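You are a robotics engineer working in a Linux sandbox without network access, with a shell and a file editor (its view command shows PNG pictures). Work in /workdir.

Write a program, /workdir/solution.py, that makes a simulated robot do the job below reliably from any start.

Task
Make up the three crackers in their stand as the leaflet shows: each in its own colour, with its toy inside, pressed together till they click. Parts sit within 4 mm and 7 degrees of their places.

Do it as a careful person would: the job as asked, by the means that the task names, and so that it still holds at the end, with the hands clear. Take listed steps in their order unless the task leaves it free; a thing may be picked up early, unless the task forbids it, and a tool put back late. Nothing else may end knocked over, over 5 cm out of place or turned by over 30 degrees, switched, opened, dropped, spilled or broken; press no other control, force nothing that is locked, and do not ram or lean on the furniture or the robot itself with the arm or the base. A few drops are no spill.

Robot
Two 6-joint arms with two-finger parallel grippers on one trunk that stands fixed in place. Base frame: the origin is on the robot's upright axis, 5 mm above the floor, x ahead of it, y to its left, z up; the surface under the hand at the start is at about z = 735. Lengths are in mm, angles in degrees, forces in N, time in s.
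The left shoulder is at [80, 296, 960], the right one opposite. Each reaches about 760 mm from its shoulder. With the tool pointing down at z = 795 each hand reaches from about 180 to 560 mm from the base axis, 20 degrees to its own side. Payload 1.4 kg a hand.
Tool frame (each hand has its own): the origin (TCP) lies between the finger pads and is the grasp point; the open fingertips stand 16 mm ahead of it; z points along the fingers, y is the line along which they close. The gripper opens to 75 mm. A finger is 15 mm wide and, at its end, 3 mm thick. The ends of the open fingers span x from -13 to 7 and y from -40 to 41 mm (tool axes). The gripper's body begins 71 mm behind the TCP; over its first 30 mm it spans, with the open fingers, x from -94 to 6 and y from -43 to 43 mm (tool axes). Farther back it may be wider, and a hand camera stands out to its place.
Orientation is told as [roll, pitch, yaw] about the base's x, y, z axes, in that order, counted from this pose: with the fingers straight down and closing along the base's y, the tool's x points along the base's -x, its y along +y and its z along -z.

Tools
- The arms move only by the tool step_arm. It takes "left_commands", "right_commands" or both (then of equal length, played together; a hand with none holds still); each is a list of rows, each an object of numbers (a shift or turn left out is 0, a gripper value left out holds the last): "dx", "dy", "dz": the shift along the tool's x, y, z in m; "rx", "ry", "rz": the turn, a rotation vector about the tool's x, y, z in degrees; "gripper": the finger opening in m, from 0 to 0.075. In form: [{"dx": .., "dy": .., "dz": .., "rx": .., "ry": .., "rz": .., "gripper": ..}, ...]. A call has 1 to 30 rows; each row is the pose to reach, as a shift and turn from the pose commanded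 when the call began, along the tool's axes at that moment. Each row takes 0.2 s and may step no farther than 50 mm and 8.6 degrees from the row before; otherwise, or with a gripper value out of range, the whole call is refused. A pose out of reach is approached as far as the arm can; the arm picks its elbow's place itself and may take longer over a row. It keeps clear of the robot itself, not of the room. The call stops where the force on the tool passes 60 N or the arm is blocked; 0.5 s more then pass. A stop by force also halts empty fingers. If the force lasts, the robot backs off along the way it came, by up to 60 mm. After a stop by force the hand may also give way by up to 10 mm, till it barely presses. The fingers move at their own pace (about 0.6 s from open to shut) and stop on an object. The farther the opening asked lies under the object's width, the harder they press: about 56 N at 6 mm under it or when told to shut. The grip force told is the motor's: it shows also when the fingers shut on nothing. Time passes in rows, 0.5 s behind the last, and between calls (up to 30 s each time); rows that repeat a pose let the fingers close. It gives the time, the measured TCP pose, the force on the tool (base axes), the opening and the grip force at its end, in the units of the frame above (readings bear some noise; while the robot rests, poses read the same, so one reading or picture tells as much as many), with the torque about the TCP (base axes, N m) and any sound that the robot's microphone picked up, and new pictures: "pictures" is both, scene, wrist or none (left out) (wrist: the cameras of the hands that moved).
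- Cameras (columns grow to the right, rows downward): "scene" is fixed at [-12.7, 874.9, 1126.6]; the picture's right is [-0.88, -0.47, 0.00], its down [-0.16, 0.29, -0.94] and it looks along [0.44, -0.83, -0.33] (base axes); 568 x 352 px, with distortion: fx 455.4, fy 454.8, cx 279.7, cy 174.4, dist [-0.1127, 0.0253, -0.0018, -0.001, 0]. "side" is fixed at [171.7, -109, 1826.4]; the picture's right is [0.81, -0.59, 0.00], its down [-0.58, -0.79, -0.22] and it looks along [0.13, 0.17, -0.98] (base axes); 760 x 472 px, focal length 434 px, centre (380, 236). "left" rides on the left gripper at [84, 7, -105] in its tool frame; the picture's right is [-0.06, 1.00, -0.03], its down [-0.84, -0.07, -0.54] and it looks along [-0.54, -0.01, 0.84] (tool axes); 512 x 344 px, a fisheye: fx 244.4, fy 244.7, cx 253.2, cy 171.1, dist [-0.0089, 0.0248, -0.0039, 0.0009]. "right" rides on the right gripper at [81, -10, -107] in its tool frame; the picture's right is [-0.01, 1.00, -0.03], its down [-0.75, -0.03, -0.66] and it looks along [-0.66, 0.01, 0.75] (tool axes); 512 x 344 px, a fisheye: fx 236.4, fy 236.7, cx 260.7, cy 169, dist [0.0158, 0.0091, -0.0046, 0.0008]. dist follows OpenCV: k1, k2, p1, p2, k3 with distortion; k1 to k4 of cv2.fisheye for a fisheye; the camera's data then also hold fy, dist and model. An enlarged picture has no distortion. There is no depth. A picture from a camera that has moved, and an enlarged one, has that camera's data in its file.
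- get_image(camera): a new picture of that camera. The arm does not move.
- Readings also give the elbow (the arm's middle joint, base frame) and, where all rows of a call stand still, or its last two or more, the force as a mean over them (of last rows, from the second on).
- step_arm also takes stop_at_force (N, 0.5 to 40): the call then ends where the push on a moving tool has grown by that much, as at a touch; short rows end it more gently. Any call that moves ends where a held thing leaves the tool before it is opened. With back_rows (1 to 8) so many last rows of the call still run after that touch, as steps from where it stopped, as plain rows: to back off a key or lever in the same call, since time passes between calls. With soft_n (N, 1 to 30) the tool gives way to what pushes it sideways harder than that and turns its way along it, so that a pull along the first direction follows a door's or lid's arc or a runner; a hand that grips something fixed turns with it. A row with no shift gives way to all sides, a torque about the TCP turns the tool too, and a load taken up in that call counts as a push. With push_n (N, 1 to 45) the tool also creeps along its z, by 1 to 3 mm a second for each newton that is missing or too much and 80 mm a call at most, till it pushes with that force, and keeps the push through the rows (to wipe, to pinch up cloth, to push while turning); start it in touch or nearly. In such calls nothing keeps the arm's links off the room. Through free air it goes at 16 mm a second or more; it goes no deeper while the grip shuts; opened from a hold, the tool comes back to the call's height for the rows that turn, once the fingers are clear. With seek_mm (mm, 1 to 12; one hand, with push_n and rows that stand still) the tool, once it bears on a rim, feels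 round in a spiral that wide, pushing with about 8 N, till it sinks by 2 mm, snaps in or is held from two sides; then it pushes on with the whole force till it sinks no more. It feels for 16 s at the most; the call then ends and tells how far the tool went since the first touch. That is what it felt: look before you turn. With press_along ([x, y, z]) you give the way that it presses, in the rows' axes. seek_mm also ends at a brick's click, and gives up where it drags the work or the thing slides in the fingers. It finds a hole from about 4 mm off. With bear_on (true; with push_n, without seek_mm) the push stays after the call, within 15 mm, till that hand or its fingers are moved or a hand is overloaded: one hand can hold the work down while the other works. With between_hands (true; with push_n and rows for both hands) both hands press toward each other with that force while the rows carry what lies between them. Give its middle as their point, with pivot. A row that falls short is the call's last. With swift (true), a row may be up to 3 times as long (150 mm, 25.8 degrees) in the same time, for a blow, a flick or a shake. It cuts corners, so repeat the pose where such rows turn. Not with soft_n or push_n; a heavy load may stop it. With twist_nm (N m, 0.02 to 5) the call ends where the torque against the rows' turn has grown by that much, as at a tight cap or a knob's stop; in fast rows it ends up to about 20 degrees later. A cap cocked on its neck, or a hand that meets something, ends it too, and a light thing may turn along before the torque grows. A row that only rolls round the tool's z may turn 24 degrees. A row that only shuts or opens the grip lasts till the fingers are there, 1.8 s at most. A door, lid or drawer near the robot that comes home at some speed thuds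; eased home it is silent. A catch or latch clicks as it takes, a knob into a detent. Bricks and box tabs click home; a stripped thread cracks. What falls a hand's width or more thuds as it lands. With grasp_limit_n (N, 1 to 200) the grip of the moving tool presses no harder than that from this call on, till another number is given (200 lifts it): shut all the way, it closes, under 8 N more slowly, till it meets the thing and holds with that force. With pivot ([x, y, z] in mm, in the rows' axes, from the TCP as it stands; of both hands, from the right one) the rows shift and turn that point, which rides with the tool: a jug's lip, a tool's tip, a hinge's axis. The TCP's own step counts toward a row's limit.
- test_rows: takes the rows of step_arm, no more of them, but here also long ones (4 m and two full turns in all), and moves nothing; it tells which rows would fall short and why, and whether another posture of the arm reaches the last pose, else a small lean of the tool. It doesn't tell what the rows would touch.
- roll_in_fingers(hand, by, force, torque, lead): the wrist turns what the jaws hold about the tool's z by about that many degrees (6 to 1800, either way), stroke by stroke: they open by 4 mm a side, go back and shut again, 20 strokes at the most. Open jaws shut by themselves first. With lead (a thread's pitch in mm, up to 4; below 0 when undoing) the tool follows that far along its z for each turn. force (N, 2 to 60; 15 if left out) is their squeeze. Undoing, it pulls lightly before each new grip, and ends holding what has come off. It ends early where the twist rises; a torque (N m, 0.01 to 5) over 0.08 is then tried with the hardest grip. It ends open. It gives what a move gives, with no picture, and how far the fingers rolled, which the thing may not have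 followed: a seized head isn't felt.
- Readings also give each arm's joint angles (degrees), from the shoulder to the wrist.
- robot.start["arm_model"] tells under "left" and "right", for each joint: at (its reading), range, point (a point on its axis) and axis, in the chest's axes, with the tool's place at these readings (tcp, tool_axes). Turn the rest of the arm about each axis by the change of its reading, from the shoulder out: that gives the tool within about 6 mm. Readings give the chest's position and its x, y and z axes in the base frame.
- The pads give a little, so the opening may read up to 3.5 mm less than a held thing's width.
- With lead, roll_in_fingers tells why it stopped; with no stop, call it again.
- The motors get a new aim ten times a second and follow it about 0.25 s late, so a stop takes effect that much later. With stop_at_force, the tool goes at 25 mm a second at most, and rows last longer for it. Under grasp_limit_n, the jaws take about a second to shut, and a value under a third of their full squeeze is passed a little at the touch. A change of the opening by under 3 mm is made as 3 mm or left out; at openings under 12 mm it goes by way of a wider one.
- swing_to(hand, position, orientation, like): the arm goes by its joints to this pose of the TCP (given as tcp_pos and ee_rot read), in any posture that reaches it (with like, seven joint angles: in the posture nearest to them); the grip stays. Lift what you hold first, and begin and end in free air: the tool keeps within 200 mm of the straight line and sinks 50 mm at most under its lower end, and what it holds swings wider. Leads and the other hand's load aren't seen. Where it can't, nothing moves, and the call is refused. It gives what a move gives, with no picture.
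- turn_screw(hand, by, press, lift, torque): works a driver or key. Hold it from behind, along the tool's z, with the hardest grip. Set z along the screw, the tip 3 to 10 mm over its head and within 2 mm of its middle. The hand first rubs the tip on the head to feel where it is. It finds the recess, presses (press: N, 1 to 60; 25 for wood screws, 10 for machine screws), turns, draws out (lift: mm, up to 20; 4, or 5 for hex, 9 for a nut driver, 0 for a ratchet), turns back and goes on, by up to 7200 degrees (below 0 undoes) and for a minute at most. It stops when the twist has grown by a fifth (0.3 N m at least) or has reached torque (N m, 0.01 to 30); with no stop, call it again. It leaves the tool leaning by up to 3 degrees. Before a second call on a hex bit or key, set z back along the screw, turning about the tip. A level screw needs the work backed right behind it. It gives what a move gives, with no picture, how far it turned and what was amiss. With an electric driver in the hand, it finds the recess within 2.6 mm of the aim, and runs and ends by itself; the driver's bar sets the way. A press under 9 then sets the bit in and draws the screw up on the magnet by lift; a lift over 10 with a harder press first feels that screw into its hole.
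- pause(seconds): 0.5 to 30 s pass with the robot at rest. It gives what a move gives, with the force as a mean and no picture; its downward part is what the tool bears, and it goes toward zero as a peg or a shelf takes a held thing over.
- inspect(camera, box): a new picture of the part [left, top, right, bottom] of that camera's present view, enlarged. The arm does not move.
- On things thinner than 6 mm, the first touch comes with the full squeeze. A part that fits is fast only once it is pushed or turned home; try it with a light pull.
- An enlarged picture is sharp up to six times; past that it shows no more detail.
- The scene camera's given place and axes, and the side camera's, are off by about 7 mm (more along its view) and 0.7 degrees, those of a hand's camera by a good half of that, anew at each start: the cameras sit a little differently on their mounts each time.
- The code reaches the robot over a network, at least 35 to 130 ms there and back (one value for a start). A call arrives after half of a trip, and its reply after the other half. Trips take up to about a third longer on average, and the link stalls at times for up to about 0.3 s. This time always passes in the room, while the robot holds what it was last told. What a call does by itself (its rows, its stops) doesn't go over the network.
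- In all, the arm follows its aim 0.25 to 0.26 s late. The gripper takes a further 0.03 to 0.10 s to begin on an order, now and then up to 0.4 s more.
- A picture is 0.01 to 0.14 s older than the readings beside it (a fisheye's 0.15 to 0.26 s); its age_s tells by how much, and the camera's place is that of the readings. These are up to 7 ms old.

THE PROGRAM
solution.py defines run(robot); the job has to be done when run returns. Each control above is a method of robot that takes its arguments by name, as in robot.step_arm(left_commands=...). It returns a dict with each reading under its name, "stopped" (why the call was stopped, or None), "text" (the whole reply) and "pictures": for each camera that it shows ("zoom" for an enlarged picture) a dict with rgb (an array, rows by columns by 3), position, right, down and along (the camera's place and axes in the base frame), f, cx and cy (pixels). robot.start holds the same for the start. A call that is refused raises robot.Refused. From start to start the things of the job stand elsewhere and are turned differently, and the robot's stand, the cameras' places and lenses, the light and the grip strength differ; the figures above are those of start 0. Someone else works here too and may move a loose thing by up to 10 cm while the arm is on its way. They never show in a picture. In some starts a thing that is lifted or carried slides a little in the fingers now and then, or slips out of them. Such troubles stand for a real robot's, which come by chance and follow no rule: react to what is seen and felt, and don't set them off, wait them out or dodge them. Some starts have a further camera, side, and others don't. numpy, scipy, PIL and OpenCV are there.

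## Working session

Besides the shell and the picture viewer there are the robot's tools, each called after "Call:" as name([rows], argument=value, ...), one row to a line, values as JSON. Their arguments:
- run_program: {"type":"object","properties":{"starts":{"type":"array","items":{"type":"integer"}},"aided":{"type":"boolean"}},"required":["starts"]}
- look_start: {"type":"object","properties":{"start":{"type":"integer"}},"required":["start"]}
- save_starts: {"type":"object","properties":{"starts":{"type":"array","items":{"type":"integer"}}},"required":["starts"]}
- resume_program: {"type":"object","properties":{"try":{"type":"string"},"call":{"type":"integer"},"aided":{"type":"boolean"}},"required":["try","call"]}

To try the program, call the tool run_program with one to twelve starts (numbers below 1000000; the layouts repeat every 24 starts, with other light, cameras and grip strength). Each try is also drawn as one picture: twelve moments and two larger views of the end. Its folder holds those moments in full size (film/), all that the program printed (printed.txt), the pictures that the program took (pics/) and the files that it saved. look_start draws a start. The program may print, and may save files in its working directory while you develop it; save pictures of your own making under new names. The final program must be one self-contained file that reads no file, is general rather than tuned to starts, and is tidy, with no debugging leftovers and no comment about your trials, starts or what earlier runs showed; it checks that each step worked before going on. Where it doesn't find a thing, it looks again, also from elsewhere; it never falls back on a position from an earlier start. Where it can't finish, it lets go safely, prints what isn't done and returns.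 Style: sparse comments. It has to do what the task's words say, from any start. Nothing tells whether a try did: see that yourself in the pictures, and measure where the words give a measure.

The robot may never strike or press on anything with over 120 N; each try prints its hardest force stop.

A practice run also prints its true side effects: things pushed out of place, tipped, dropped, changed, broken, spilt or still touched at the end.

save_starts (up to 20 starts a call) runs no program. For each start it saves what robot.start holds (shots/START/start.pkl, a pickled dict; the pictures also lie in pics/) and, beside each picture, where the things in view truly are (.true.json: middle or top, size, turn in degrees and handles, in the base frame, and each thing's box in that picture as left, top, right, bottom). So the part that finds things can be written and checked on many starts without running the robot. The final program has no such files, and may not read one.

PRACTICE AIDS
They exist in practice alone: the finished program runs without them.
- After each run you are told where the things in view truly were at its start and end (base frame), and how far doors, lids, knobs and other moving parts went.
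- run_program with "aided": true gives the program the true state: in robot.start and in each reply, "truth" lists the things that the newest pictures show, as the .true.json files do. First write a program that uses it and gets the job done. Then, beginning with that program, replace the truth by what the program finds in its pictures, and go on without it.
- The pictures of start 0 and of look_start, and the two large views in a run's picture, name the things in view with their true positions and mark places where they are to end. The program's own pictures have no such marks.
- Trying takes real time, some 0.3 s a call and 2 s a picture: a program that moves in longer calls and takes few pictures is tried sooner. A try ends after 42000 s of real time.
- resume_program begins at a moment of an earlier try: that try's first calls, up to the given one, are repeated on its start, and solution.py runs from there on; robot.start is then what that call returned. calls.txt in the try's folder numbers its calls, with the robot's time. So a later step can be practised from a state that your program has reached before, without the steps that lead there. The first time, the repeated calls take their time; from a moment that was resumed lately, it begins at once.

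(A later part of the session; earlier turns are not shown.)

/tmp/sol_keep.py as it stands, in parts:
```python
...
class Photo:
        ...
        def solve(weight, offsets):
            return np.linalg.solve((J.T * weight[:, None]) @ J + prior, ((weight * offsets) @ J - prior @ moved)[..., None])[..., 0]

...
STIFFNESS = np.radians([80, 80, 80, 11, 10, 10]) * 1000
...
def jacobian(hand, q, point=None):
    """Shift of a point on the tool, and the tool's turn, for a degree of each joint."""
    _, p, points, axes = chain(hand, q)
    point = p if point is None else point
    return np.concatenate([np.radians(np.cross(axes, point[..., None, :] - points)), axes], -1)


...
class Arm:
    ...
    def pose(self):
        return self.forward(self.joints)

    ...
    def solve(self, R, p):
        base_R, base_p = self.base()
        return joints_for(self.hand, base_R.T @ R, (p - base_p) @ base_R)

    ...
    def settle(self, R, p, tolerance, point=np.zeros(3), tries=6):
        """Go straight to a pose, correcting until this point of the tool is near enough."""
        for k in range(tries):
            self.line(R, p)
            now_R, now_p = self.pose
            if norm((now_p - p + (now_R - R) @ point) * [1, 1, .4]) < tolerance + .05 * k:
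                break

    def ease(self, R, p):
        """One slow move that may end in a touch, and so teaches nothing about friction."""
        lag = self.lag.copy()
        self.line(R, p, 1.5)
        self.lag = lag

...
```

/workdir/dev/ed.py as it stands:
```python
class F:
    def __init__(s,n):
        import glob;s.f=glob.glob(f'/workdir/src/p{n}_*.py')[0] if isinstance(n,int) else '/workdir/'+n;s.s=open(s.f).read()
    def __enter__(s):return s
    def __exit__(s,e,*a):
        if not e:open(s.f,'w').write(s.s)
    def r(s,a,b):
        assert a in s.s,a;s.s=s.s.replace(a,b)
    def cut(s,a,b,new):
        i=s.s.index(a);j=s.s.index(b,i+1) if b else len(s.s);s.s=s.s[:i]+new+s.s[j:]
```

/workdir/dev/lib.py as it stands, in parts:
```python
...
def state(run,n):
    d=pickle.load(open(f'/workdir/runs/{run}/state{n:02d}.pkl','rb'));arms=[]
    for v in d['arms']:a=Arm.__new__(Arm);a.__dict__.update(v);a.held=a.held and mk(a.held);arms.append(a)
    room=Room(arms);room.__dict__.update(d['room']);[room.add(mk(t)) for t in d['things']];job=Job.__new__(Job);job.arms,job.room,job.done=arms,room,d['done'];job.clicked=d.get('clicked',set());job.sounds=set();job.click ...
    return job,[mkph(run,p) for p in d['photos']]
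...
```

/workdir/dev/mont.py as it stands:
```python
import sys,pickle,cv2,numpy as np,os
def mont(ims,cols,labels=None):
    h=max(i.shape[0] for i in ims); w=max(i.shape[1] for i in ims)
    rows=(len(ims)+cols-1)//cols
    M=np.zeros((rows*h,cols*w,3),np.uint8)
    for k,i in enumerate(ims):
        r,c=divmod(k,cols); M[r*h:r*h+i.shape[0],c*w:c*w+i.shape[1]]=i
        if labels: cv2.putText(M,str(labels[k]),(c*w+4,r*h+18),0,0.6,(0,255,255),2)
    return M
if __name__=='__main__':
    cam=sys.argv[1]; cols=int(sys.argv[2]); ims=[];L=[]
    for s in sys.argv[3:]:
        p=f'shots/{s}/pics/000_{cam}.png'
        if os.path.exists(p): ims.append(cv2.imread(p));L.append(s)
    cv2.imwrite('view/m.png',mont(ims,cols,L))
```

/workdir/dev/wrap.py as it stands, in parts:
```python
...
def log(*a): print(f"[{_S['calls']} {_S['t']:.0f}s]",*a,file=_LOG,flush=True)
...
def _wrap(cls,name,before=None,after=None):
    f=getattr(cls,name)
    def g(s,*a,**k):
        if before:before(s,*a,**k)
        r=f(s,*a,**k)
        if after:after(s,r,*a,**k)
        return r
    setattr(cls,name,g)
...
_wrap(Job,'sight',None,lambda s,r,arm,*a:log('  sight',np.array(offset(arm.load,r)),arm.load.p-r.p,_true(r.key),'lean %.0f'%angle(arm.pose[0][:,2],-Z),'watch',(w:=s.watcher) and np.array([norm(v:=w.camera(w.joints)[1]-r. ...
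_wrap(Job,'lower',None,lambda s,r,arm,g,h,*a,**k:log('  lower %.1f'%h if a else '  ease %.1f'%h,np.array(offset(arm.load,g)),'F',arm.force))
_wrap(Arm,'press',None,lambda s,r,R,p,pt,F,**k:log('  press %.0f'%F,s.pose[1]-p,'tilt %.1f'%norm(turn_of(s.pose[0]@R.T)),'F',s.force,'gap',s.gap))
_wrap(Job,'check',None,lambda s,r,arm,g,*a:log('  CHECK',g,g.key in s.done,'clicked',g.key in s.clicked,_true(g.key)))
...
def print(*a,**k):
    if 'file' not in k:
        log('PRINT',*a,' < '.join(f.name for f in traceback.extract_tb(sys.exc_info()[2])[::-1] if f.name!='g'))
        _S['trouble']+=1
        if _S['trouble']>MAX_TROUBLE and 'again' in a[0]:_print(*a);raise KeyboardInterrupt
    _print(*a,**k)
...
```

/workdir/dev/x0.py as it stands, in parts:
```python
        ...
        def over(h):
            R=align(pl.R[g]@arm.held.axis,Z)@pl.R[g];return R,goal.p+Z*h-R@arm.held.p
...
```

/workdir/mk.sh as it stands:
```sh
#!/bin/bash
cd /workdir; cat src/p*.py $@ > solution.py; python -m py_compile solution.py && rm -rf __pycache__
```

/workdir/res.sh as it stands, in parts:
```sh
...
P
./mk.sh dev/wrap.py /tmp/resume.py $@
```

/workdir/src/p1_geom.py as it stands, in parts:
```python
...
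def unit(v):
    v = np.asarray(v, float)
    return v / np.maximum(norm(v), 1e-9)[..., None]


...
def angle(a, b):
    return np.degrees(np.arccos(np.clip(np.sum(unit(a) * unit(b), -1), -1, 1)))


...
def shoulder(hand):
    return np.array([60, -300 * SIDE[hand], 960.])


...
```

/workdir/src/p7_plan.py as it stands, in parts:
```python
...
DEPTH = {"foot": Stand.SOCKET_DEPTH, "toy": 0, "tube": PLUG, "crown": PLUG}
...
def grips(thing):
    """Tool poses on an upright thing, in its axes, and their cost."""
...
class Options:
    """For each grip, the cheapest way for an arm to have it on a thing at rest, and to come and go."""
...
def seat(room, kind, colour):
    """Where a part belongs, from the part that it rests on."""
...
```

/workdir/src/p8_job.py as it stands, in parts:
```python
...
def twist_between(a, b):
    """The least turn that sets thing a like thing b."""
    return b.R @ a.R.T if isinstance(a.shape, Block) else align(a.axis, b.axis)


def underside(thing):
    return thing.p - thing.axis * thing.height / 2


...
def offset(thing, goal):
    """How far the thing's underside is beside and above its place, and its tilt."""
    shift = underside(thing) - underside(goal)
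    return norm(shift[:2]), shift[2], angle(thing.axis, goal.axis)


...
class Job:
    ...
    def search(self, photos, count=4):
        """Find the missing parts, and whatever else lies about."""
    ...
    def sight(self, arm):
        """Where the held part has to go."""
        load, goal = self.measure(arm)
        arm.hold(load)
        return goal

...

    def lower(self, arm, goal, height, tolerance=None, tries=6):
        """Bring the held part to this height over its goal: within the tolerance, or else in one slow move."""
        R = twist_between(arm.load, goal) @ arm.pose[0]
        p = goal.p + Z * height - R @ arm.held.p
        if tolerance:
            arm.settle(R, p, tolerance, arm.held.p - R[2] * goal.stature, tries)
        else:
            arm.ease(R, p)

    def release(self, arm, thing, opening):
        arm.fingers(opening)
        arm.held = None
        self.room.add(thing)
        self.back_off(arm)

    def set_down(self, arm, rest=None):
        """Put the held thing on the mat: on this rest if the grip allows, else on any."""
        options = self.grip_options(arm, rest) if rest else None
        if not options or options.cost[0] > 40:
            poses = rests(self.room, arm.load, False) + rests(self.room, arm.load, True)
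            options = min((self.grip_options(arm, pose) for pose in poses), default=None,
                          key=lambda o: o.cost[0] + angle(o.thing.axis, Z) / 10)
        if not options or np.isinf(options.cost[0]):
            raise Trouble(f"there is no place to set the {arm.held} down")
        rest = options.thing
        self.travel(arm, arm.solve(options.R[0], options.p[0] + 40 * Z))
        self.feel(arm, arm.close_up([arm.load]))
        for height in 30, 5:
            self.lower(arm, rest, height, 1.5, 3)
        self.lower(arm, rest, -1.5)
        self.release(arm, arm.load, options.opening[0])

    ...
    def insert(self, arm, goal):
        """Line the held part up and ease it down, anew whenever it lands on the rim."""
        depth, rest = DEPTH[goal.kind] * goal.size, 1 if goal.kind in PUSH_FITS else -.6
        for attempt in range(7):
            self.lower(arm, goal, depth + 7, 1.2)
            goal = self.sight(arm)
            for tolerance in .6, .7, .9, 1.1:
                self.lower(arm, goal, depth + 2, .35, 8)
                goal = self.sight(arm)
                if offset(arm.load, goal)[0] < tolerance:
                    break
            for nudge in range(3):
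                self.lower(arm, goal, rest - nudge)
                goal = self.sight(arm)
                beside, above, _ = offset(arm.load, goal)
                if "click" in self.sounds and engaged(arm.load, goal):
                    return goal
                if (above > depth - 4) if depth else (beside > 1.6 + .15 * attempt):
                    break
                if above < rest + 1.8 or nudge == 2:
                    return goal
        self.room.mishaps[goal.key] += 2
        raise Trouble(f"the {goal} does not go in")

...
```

```bash
cd /workdir/dev && cat > st.py <<'E'
import sys,glob,re,numpy as np
R=[]
for f in sorted(g for a in sys.argv[1:] for g in glob.glob(f'/workdir/runs/{a}*/log.txt')):
    last=None;pend=None
    for l in open(f):
        if m:=re.search(r'== GRASP \w+ (\w+) (left|right)',l):kind,hand=m.groups()
        elif '== GRASP' in l:kind='toy'
        elif m:=re.search(r' sight \[(.*?)\] \[(.*?)\] TRUE.*base \[(.*?)\].* lean (\d+)',l):
            o,v,b=(np.array(x.replace(',',' ').split(),float) for x in m.groups()[:3]);d=b[:2]-[60,300 if hand=='left' else -300];d/=np.hypot(*d)
            if pend is not None:R.append((kind=='tube',*pend,o[1]>5));pend=None
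            last=(v[:2]@d,v[0]*d[1]-v[1]*d[0],int(m[4]),o[1])
        elif ' ease 1.0' in l and kind in('tube','crown') and last and last[3]>8:pend=last[:3]
R=np.array(R,float)
for k in 1,0:
    r=R[R[:,0]==k];print('tube' if k else 'crown',len(r),r[:,4].sum())
    for a,b in zip([-9,-.6,-.3,0,.3,.6],[-.6,-.3,0,.3,.6,9]):s=(r[:,1]>=a)&(r[:,1]<b);print(f'  along {a}..{b}: {int(r[s,4].sum())}/{s.sum()}',end='')
    print()
    for a,b in zip([0,25,45,55,65],[25,45,55,65,200]):s=(r[:,3]>=a)&(r[:,3]<b);print(f'  lean {a}..{b}: {int(r[s,4].sum())}/{s.sum()}',end='')
    print()
E
python st.py 014 016 017 020; cat > /tmp/a.py <<'E'
import sys;sys.path.insert(0,'/workdir/dev')
from lib import *
job,_=state('020_start70',8);room=job.room
for kind in 'tube',:
  goal=seat(room,kind,'red');gR,gp,c=grips(goal)
  for arm in job.arms:
    o=Options(room,arm,goal,gR,gp,rise=60)
    for k in np.flatnonzero(o.cost[:36]<12):
        q=arm.solve(o.R[k],o.p[k]);J=jacobian(arm.hand,q,underside(goal))[:,:3];C=J.T@(J*np.degrees(1)/STIFFNESS[:,None])
        print(arm.hand,int(angle(o.R[k][:,2],-Z)),o.R[k][:2,2],C[:,2])
E
python /tmp/a.py
```

```text
tube 115 45.0
  along -9..-0.6: 3/8  along -0.6..-0.3: 5/10  along -0.3..0: 18/45  along 0..0.3: 10/28  along 0.3..0.6: 6/16  along 0.6..9: 3/8
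  lean 0..25: 0/0  lean 25..45: 0/1  lean 45..55: 4/23  lean 55..65: 10/21  lean 65..200: 31/70
crown 76 10.0
  along -9..-0.6: 1/3  along -0.6..-0.3: 0/5  along -0.3..0: 1/27  along 0..0.3: 0/21  along 0.3..0.6: 5/12  along 0.6..9: 3/8
  lean 0..25: 0/1  lean 25..45: 1/4  lean 45..55: 1/12  lean 55..65: 0/13  lean 65..200: 8/46
left 70 [-0.27 -0.9 ] [ 1.23 -1.6   4.66]
left 59 [0.72 0.48] [ 2.3  -0.3   4.66]
left 50 [0.64 0.42] [ 2.62 -0.16  4.45]
left 39 [0.54 0.35] [ 2.85 -0.15  4.15]
left 29 [0.42 0.27] [ 2.95 -0.24  3.79]
left 19 [0.29 0.19] [ 2.89 -0.4   3.43]
left 9 [0.15 0.1 ] [ 2.63 -0.58  3.08]
left 0 [0. 0.] [ 2.16 -0.74  2.8 ]
left 9 [ 0.14 -0.1 ] [ 1.42 -1.06  2.63]
left 19 [ 0.27 -0.2 ] [ 2.56 -1.88  2.99]
left 29 [ 0.4 -0.3] [ 3.59 -2.61  3.67]
left 39 [ 0.25 -0.59] [ 3.68 -3.02  4.12]
left 50 [ 0.18 -0.75] [ 3.45 -3.    4.38]
left 59 [ 0.2  -0.84] [ 3.48 -2.77  4.75]
left 70 [ 0.22 -0.91] [ 3.31 -2.23  4.83]
left 80 [ 0.23 -0.96] [ 3.04 -1.46  4.55]
right 59 [ 0.77 -0.39] [2.36 0.78 5.84]
right 50 [-0.3  0.7] [0.86 2.85 5.63]
right 39 [-0.25  0.59] [0.9  3.12 5.31]
right 29 [-0.2   0.46] [0.96 3.21 4.93]
right 19 [-0.14  0.31] [1.04 3.1  4.53]
right 9 [-0.07  0.16] [1.1  2.77 4.13]
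right 19 [0.25 0.23] [2.3  2.44 4.01]
right 29 [0.36 0.34] [3.19 3.37 4.73]
right 39 [0.47 0.44] [3.88 4.12 5.67]
right 50 [0.22 0.73] [3.79 4.3  6.18]
right 59 [0.25 0.83] [4.01 4.22 6.9 ]
right 70 [0.27 0.9 ] [4.   3.8  7.39]
right 80 [0.28 0.94] [3.77 3.14 7.61]
```

```bash
cd /workdir/dev && cat > /tmp/e.py <<'E'
import sys;sys.path.insert(0,'/workdir/dev')
from ed import F
with F(8) as f:
    f.cut("    def lower(","    def release(",'''    def over(self, arm, goal, height):
        """The tool pose that has the held part at this height over its goal."""
        R = twist_between(arm.load, goal) @ arm.pose[0]
        return R, goal.p + Z * height - R @ arm.held.p

    def lower(self, arm, goal, height, tolerance, tries=6):
        R, p = self.over(arm, goal, height)
        arm.settle(R, p, tolerance, arm.held.p - R[2] * goal.stature, tries)

    def ease_down(self, arm, goal, height, slant=0):
        """Lower in one slow move, slanting against the way that the arm swerves when the part meets resistance."""
        R, p = self.over(arm, goal, height)
        J = jacobian(arm.hand, arm.joints, underside(goal))[:, :3]
        arm.ease(R, p - slant * unit((J[:, 2] / STIFFNESS) @ J * [1, 1, 0]))

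''')
    f.r("self.lower(arm, rest, -1.5)","self.ease_down(arm, rest, -1.5)")
    f.r("self.lower(arm, goal, rest - nudge)","self.ease_down(arm, goal, rest - nudge)")
with F('dev/wrap.py') as f:
    f.cut("_wrap(Job,'lower'","_wrap(Arm,'press'","""_wrap(Job,'ease_down',None,lambda s,r,arm,g,h,sl=0:log('  ease %.1f'%h,np.array(offset(arm.load,g)),'slant',sl,'out %.1f'%((underside(arm.load)-underside(g))[:2]@unit((g.p-shoulder(arm.hand))[:2])),'F',arm.force))
""")
E
python /tmp/e.py; cat ../res.sh; cat > x7.py <<'E'

def _ins(self,arm,goal):
    depth=DEPTH[goal.kind]*goal.size
    for slant in [0,2.5,4]*6:
        self.lower(arm, goal, depth + 7, 1.2);goal = self.sight(arm)
        for tolerance in .6, .7, .9, 1.1:
            self.lower(arm, goal, depth + 2, .35, 8);goal = self.sight(arm)
            if offset(arm.load, goal)[0] < tolerance:break
        d=unit((goal.p-shoulder(arm.hand))[:2]);out=lambda:round((underside(arm.load)-underside(goal))[:2]@d,1);o=[out()]
        for sl in slant,4:
            self.ease_down(arm,goal,1,sl);o+=['|',out()];goal=self.sight(arm);o+=[out(),'above',round(offset(arm.load,goal)[1],1)]
            if not 4<o[-1]<depth-1.3:break
        log('EXP',slant,*o)
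    raise KeyboardInterrupt
Job.insert=_ins
E
grep "STEP\|GRASP" ../runs/020_start70/log.txt | grep -B1 tube | head; cd ..; ./res.sh 020_start70 8 dev/x7.py
```

```text
#!/bin/bash
# res.sh RUN STATE [extra files]: dev solution that goes on from a saved state
cd /workdir; run=$1; n=$2; shift 2
python - $run $n <<'P' > /tmp/resume.py
import sys,base64,re
run,n=sys.argv[1],int(sys.argv[2]);b=base64.b64encode(open(f'runs/{run}/state{n:02d}.pkl','rb').read())
call=re.search(rf'\[(\d+) \d+s\] STEP state{n}\n',open(f'runs/{run}/log.txt').read()).group(1);print('call',call,file=sys.stderr)
print(f'''
import base64
_S['calls']={call}
def _init(s,robot):
    d=pickle.loads(base64.b64decode({b}));s.robot=robot;s.watcher=None;s.arms=[]
    for v in d['arms']:
        a=Arm.__new__(Arm);a.__dict__.update(v);a.robot=robot;a.lens=robot.get_image(camera=a.hand)['pictures'][a.hand];a.reply=robot.start;s.arms.append(a)
    s.room=Room(s.arms);s.room.__dict__.update(d['room']);[s.room.add(Thing(*t)) for t in d['things']];s.done=d['done']
    s.clicked=d.get('clicked',set());s.sounds=s.arms[0].sounds=s.arms[1].sounds=set();s.click_force=d.get('click_force',12)
Job.__init__=_init;Job.first_survey=lambda s:None
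''')
P
./mk.sh dev/wrap.py /tmp/resume.py $@
[372 576s] STEP state8
[372 576s] == GRASP red tube left cost 5.3 final True lean 30 open 63
[600 858s] STEP state11
[600 858s] == GRASP red tube right cost 4.6 final True lean 30 open 63
--
[681 992s] STEP state13
[681 992s] == GRASP green tube left cost 11.3 final True lean 22 open 63
--
[765 1138s] STEP state15
[765 1138s] == GRASP blue tube left cost 17.8 final False lean 11 open 63call 372
```

```bash
cd /workdir && cat res.sh && cat dev/x7.py && cat mk.sh && cat dev/wrap.py
```

```text
#!/bin/bash
# res.sh RUN STATE [extra files]: dev solution that goes on from a saved state
cd /workdir; run=$1; n=$2; shift 2
python - $run $n <<'P' > /tmp/resume.py
import sys,base64,re
run,n=sys.argv[1],int(sys.argv[2]);b=base64.b64encode(open(f'runs/{run}/state{n:02d}.pkl','rb').read())
call=re.search(rf'\[(\d+) \d+s\] STEP state{n}\n',open(f'runs/{run}/log.txt').read()).group(1);print('call',call,file=sys.stderr)
print(f'''
import base64
_S['calls']={call}
def _init(s,robot):
    d=pickle.loads(base64.b64decode({b}));s.robot=robot;s.watcher=None;s.arms=[]
    for v in d['arms']:
        a=Arm.__new__(Arm);a.__dict__.update(v);a.robot=robot;a.lens=robot.get_image(camera=a.hand)['pictures'][a.hand];a.reply=robot.start;s.arms.append(a)
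    s.room=Room(s.arms);s.room.__dict__.update(d['room']);[s.room.add(Thing(*t)) for t in d['things']];s.done=d['done']
    s.clicked=d.get('clicked',set());s.sounds=s.arms[0].sounds=s.arms[1].sounds=set();s.click_force=d.get('click_force',12)
Job.__init__=_init;Job.first_survey=lambda s:None
''')
P
./mk.sh dev/wrap.py /tmp/resume.py $@

def _ins(self,arm,goal):
    depth=DEPTH[goal.kind]*goal.size
    for slant in [0,2.5,4]*6:
        self.lower(arm, goal, depth + 7, 1.2);goal = self.sight(arm)
        for tolerance in .6, .7, .9, 1.1:
            self.lower(arm, goal, depth + 2, .35, 8);goal = self.sight(arm)
            if offset(arm.load, goal)[0] < tolerance:break
        d=unit((goal.p-shoulder(arm.hand))[:2]);out=lambda:round((underside(arm.load)-underside(goal))[:2]@d,1);o=[out()]
        for sl in slant,4:
            self.ease_down(arm,goal,1,sl);o+=['|',out()];goal=self.sight(arm);o+=[out(),'above',round(offset(arm.load,goal)[1],1)]
            if not 4<o[-1]<depth-1.3:break
        log('EXP',slant,*o)
    raise KeyboardInterrupt
Job.insert=_ins
#!/bin/bash
cd /workdir; cat src/p*.py $@ > solution.py; python -m py_compile solution.py && rm -rf __pycache__


# ---------------------------------------------------------------- dev wrapper
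import time,pickle,sys,traceback
np.set_printoptions(precision=1,suppress=True,linewidth=200)
_S=dict(n=0,calls=0,t=0,ph=0,T={},job=None,trouble=0)
_LOG=open('log.txt','w')
def log(*a): print(f"[{_S['calls']} {_S['t']:.0f}s]",*a,file=_LOG,flush=True)
def tname(kind,c): return 'cracker stand' if kind=='stand' else {'red':'wooden die','green':'little brass bell','blue':'toy toadstool'}[c] if kind=='toy' else f'{c} cracker {kind}'
class _Robot:
    def __init__(s,r): s.r=r;s.start=r.start;s.Refused=r.Refused
    def __getattr__(s,n):
        def f(**k):
            _S['calls']+=1
            try:o=getattr(s.r,n)(**k)
            except s.Refused as e:log('REFUSED',n,e);raise
            _S['t']=o.get('t',_S['t'])
            for t in o.get('truth') or []:_S['T'][t['name']]=t
            for c in COLOURS:
                t,u=(next((x for x in o.get('truth') or [] if x['name']==tname(k,c)),None) for k in('toy','foot'))
                if t and u and _S['job'] and ('toy',c) in _S['job'].done:
                    d=np.r_[np.array(t['centre'][:2])-u['centre'][:2],t['tilt']/2]
                    if c not in _S or norm(d-_S[c])>1.5:_S[c]=d;log('TOY',c,d)
            for l in o['text'].split('\n'):
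                if n in('step_arm','swing_to') and not re.match('(t|left_|right_|chest|heard|left joints|right joints)',l) and (h:=re.sub(r'[-\d.]+','',l)) and _S.setdefault(h,0)<4:_S[h]+=1;log('TEXT',l[:300])
            if o.get('stopped'):log('STOPPED',o['stopped'])
            for l in o['text'].split('\n'):
                if any(w in l for w in('click','thud','sound','crack ','heard')):log('SOUND',l[:150])
            return o
        return f
def _overlay(ph,things,others):
    im=ph.rgb[:,:,::-1].copy()
    for t in things:
        P,_,d,w=find_edges(t,ph,1,[o for o in others if o.key!=t.key])
        for u,k in zip(ph.project(P)[0],((w>.2)&(abs(d)<.45)).any(1)): cv2.circle(im,tuple(np.round(u).astype(int).tolist()),2,(255,255,0) if k else (255,0,255),-1)
    return im
def _keep(ph):
    if not hasattr(ph,'id'):
        _S['ph']+=1;ph.id=_S['ph'];cv2.imwrite(f'p{ph.id:03d}.png',np.dstack([ph.rgb[:,:,::-1],ph.free*np.uint8(55)+np.uint8(200)]))
    return dict(id=ph.id,f=ph.f,centre=ph.centre,R=ph.R,p=ph.p.copy(),white=ph.white,balls=ph.balls)
def _t(t): return (t.kind,t.colour,t.size,t.R,t.p.copy())
_FITS=[]
_fit=fit
def fit(thing,photos,others=(),*a,**k):
    others=list(others);r=_fit(thing,photos,others,*a,**k);who=sys._getframe(1).f_code.co_name
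    if who!='judge' or photos[0].f>400:
        _FITS.append((who,_t(thing),[_keep(p) for p in photos],[_t(o) for o in others],a,k,_t(r),r.support))
        log(f'   fit#{len(_FITS)-1} {who} {thing} n{len(photos)} s{r.support:.2f} d{r.p-thing.p} a{norm(turn_of(twist_between(thing,r))):.1f} tilt{angle(r.axis,Z):.1f}')
    return r
def _true(key):
    T=_S['T'];b=('stand','') if key[0]=='foot' else ('tube' if key[0]=='crown' else 'foot',key[1])
    if tname(*key) in T and tname(*b) in T:
        t,u=T[tname(*key)],T[tname(*b)];d=np.array(t['centre'])-u['centre'];s=_S['job'].room.size
        if key[0]=='foot':d=d-spin(Z,u['yaw'])@[(COLOURS.index(key[1])-1)*88*s,6*s,0]
        d[2]-=s*{'foot':31,'toy':33+shape_of(*key).height/2,'tube':65.7,'crown':65.7}[key[0]];return f"TRUE {d} tilt {t['tilt']} base {u['centre']} {u['tilt']}"
    return ''
def _wrap(cls,name,before=None,after=None):
    f=getattr(cls,name)
    def g(s,*a,**k):
        if before:before(s,*a,**k)
        r=f(s,*a,**k)
        if after:after(s,r,*a,**k)
        return r
    setattr(cls,name,g)
def _dump():
    pickle.dump(_FITS,open('fits.pkl','wb'))
def _state(s,photos=()):
    r=s.room;_S['n']+=1
    pickle.dump(dict(things=[_t(t) for t in r.things.values()],room={k:v for k,v in vars(r).items() if k not in('arms','things')},done=set(s.done),clicked=set(s.clicked),click_force=s.click_force,photos=[_keep(p) for p in photos],
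        arms=[{k:(_t(v) if k=='held' and v else v) for k,v in vars(a).items() if k not in('robot','reply','lens')} for a in s.arms]),open(f'state{_S["n"]:02d}.pkl','wb'));_dump();return f'state{_S["n"]}'
def _things(s,*a,**k): log('THINGS',' | '.join(f'{t} {t.p.round()} t{angle(t.axis,Z):.0f} m{t.merit:.2f}' for t in s.room.things.values() if t.key not in s.done),'size %.3f floor %.1f'%(s.room.size,s.room.floor),'done',len(s.done))
_wrap(Job,'search',lambda s,p,*a,**k:log('SEARCH',_state(s,p)),_things)
def _step(s):
    log('STEP',_state(s))
    if _S['t']>2700:raise KeyboardInterrupt
_wrap(Job,'step',_step)
_wrap(Job,'grasp',lambda s,p:log('== GRASP',p.thing,p.arm.hand,'cost %.1f'%p.cost,'final',p.final,'lean %.0f'%angle(p.R[:,2],-Z),'open %.0f'%p.opening),lambda s,r,p:log('  grasped',r,'gap',p.arm.gap,'of %.1f'%(2*p.thing.radius),p.arm.force))
_wrap(Job,'sight',None,lambda s,r,arm,*a:log('  sight',np.array(offset(arm.load,r)),arm.load.p-r.p,_true(r.key),'lean %.0f'%angle(arm.pose[0][:,2],-Z),'watch',(w:=s.watcher) and np.array([norm(v:=w.camera(w.joints)[1]-r.p),90-angle(v,Z),(heading(v)-heading(arm.camera(arm.joints)[1]-r.p))%180]).round()))
_wrap(Job,'ease_down',None,lambda s,r,arm,g,h,sl=0:log('  ease %.1f'%h,np.array(offset(arm.load,g)),'slant',sl,'out %.1f'%((underside(arm.load)-underside(g))[:2]@unit((g.p-shoulder(arm.hand))[:2])),'F',arm.force))
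_wrap(Arm,'press',None,lambda s,r,R,p,pt,F,**k:log('  press %.0f'%F,s.pose[1]-p,'tilt %.1f'%norm(turn_of(s.pose[0]@R.T)),'F',s.force,'gap',s.gap))
_wrap(Job,'check',None,lambda s,r,arm,g,*a:log('  CHECK',g,g.key in s.done,'clicked',g.key in s.clicked,_true(g.key)))
_wrap(Job,'set_down',lambda s,arm,rest=None:log('  SET DOWN',rest and rest.p,_state(s)))
_wrap(Job,'tamp',lambda s,t:log('== TAMP',t))
_wrap(Job,'press_home',lambda s,arm,*a:log('  tamping',arm.hand,'lean %.0f'%angle(arm.pose[0][:,2],-Z),arm.q))
_wrap(Job,'measure',None,lambda s,r,*a:sys._getframe(2).f_code.co_name=='check' and log('  final',np.array(offset(*r))))
_wrap(Arm,'take_up',lambda s:_S['calls']>2 and log('RESYNC',s.hand,s.aim-s.q,s.q,[f.name for f in traceback.extract_stack()[::-1][3:9] if f.name!='g']))
_wrap(Job,'touch',None,lambda s,r,arm,t,R,tip:log('  touched',(top_of(r)-arm.pose[1])@arm.pose[0]-tip))
_print=print
def print(*a,**k):
    if 'file' not in k:
        log('PRINT',*a,' < '.join(f.name for f in traceback.extract_tb(sys.exc_info()[2])[::-1] if f.name!='g'))
        _S['trouble']+=1
        if _S['trouble']>MAX_TROUBLE and 'again' in a[0]:_print(*a);raise KeyboardInterrupt
    _print(*a,**k)
_run=run
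MAX_TROUBLE=6
def run(robot):
    t0=time.time();_wrap(Job,'__init__',None,lambda s,*a:_S.update(job=s))
    try:_run(_Robot(robot))
    except BaseException:log(traceback.format_exc());_print(traceback.format_exc()[-80:])
    _dump();log('END real %.0f cpu %.0f'%(time.time()-t0,time.process_time()))
```

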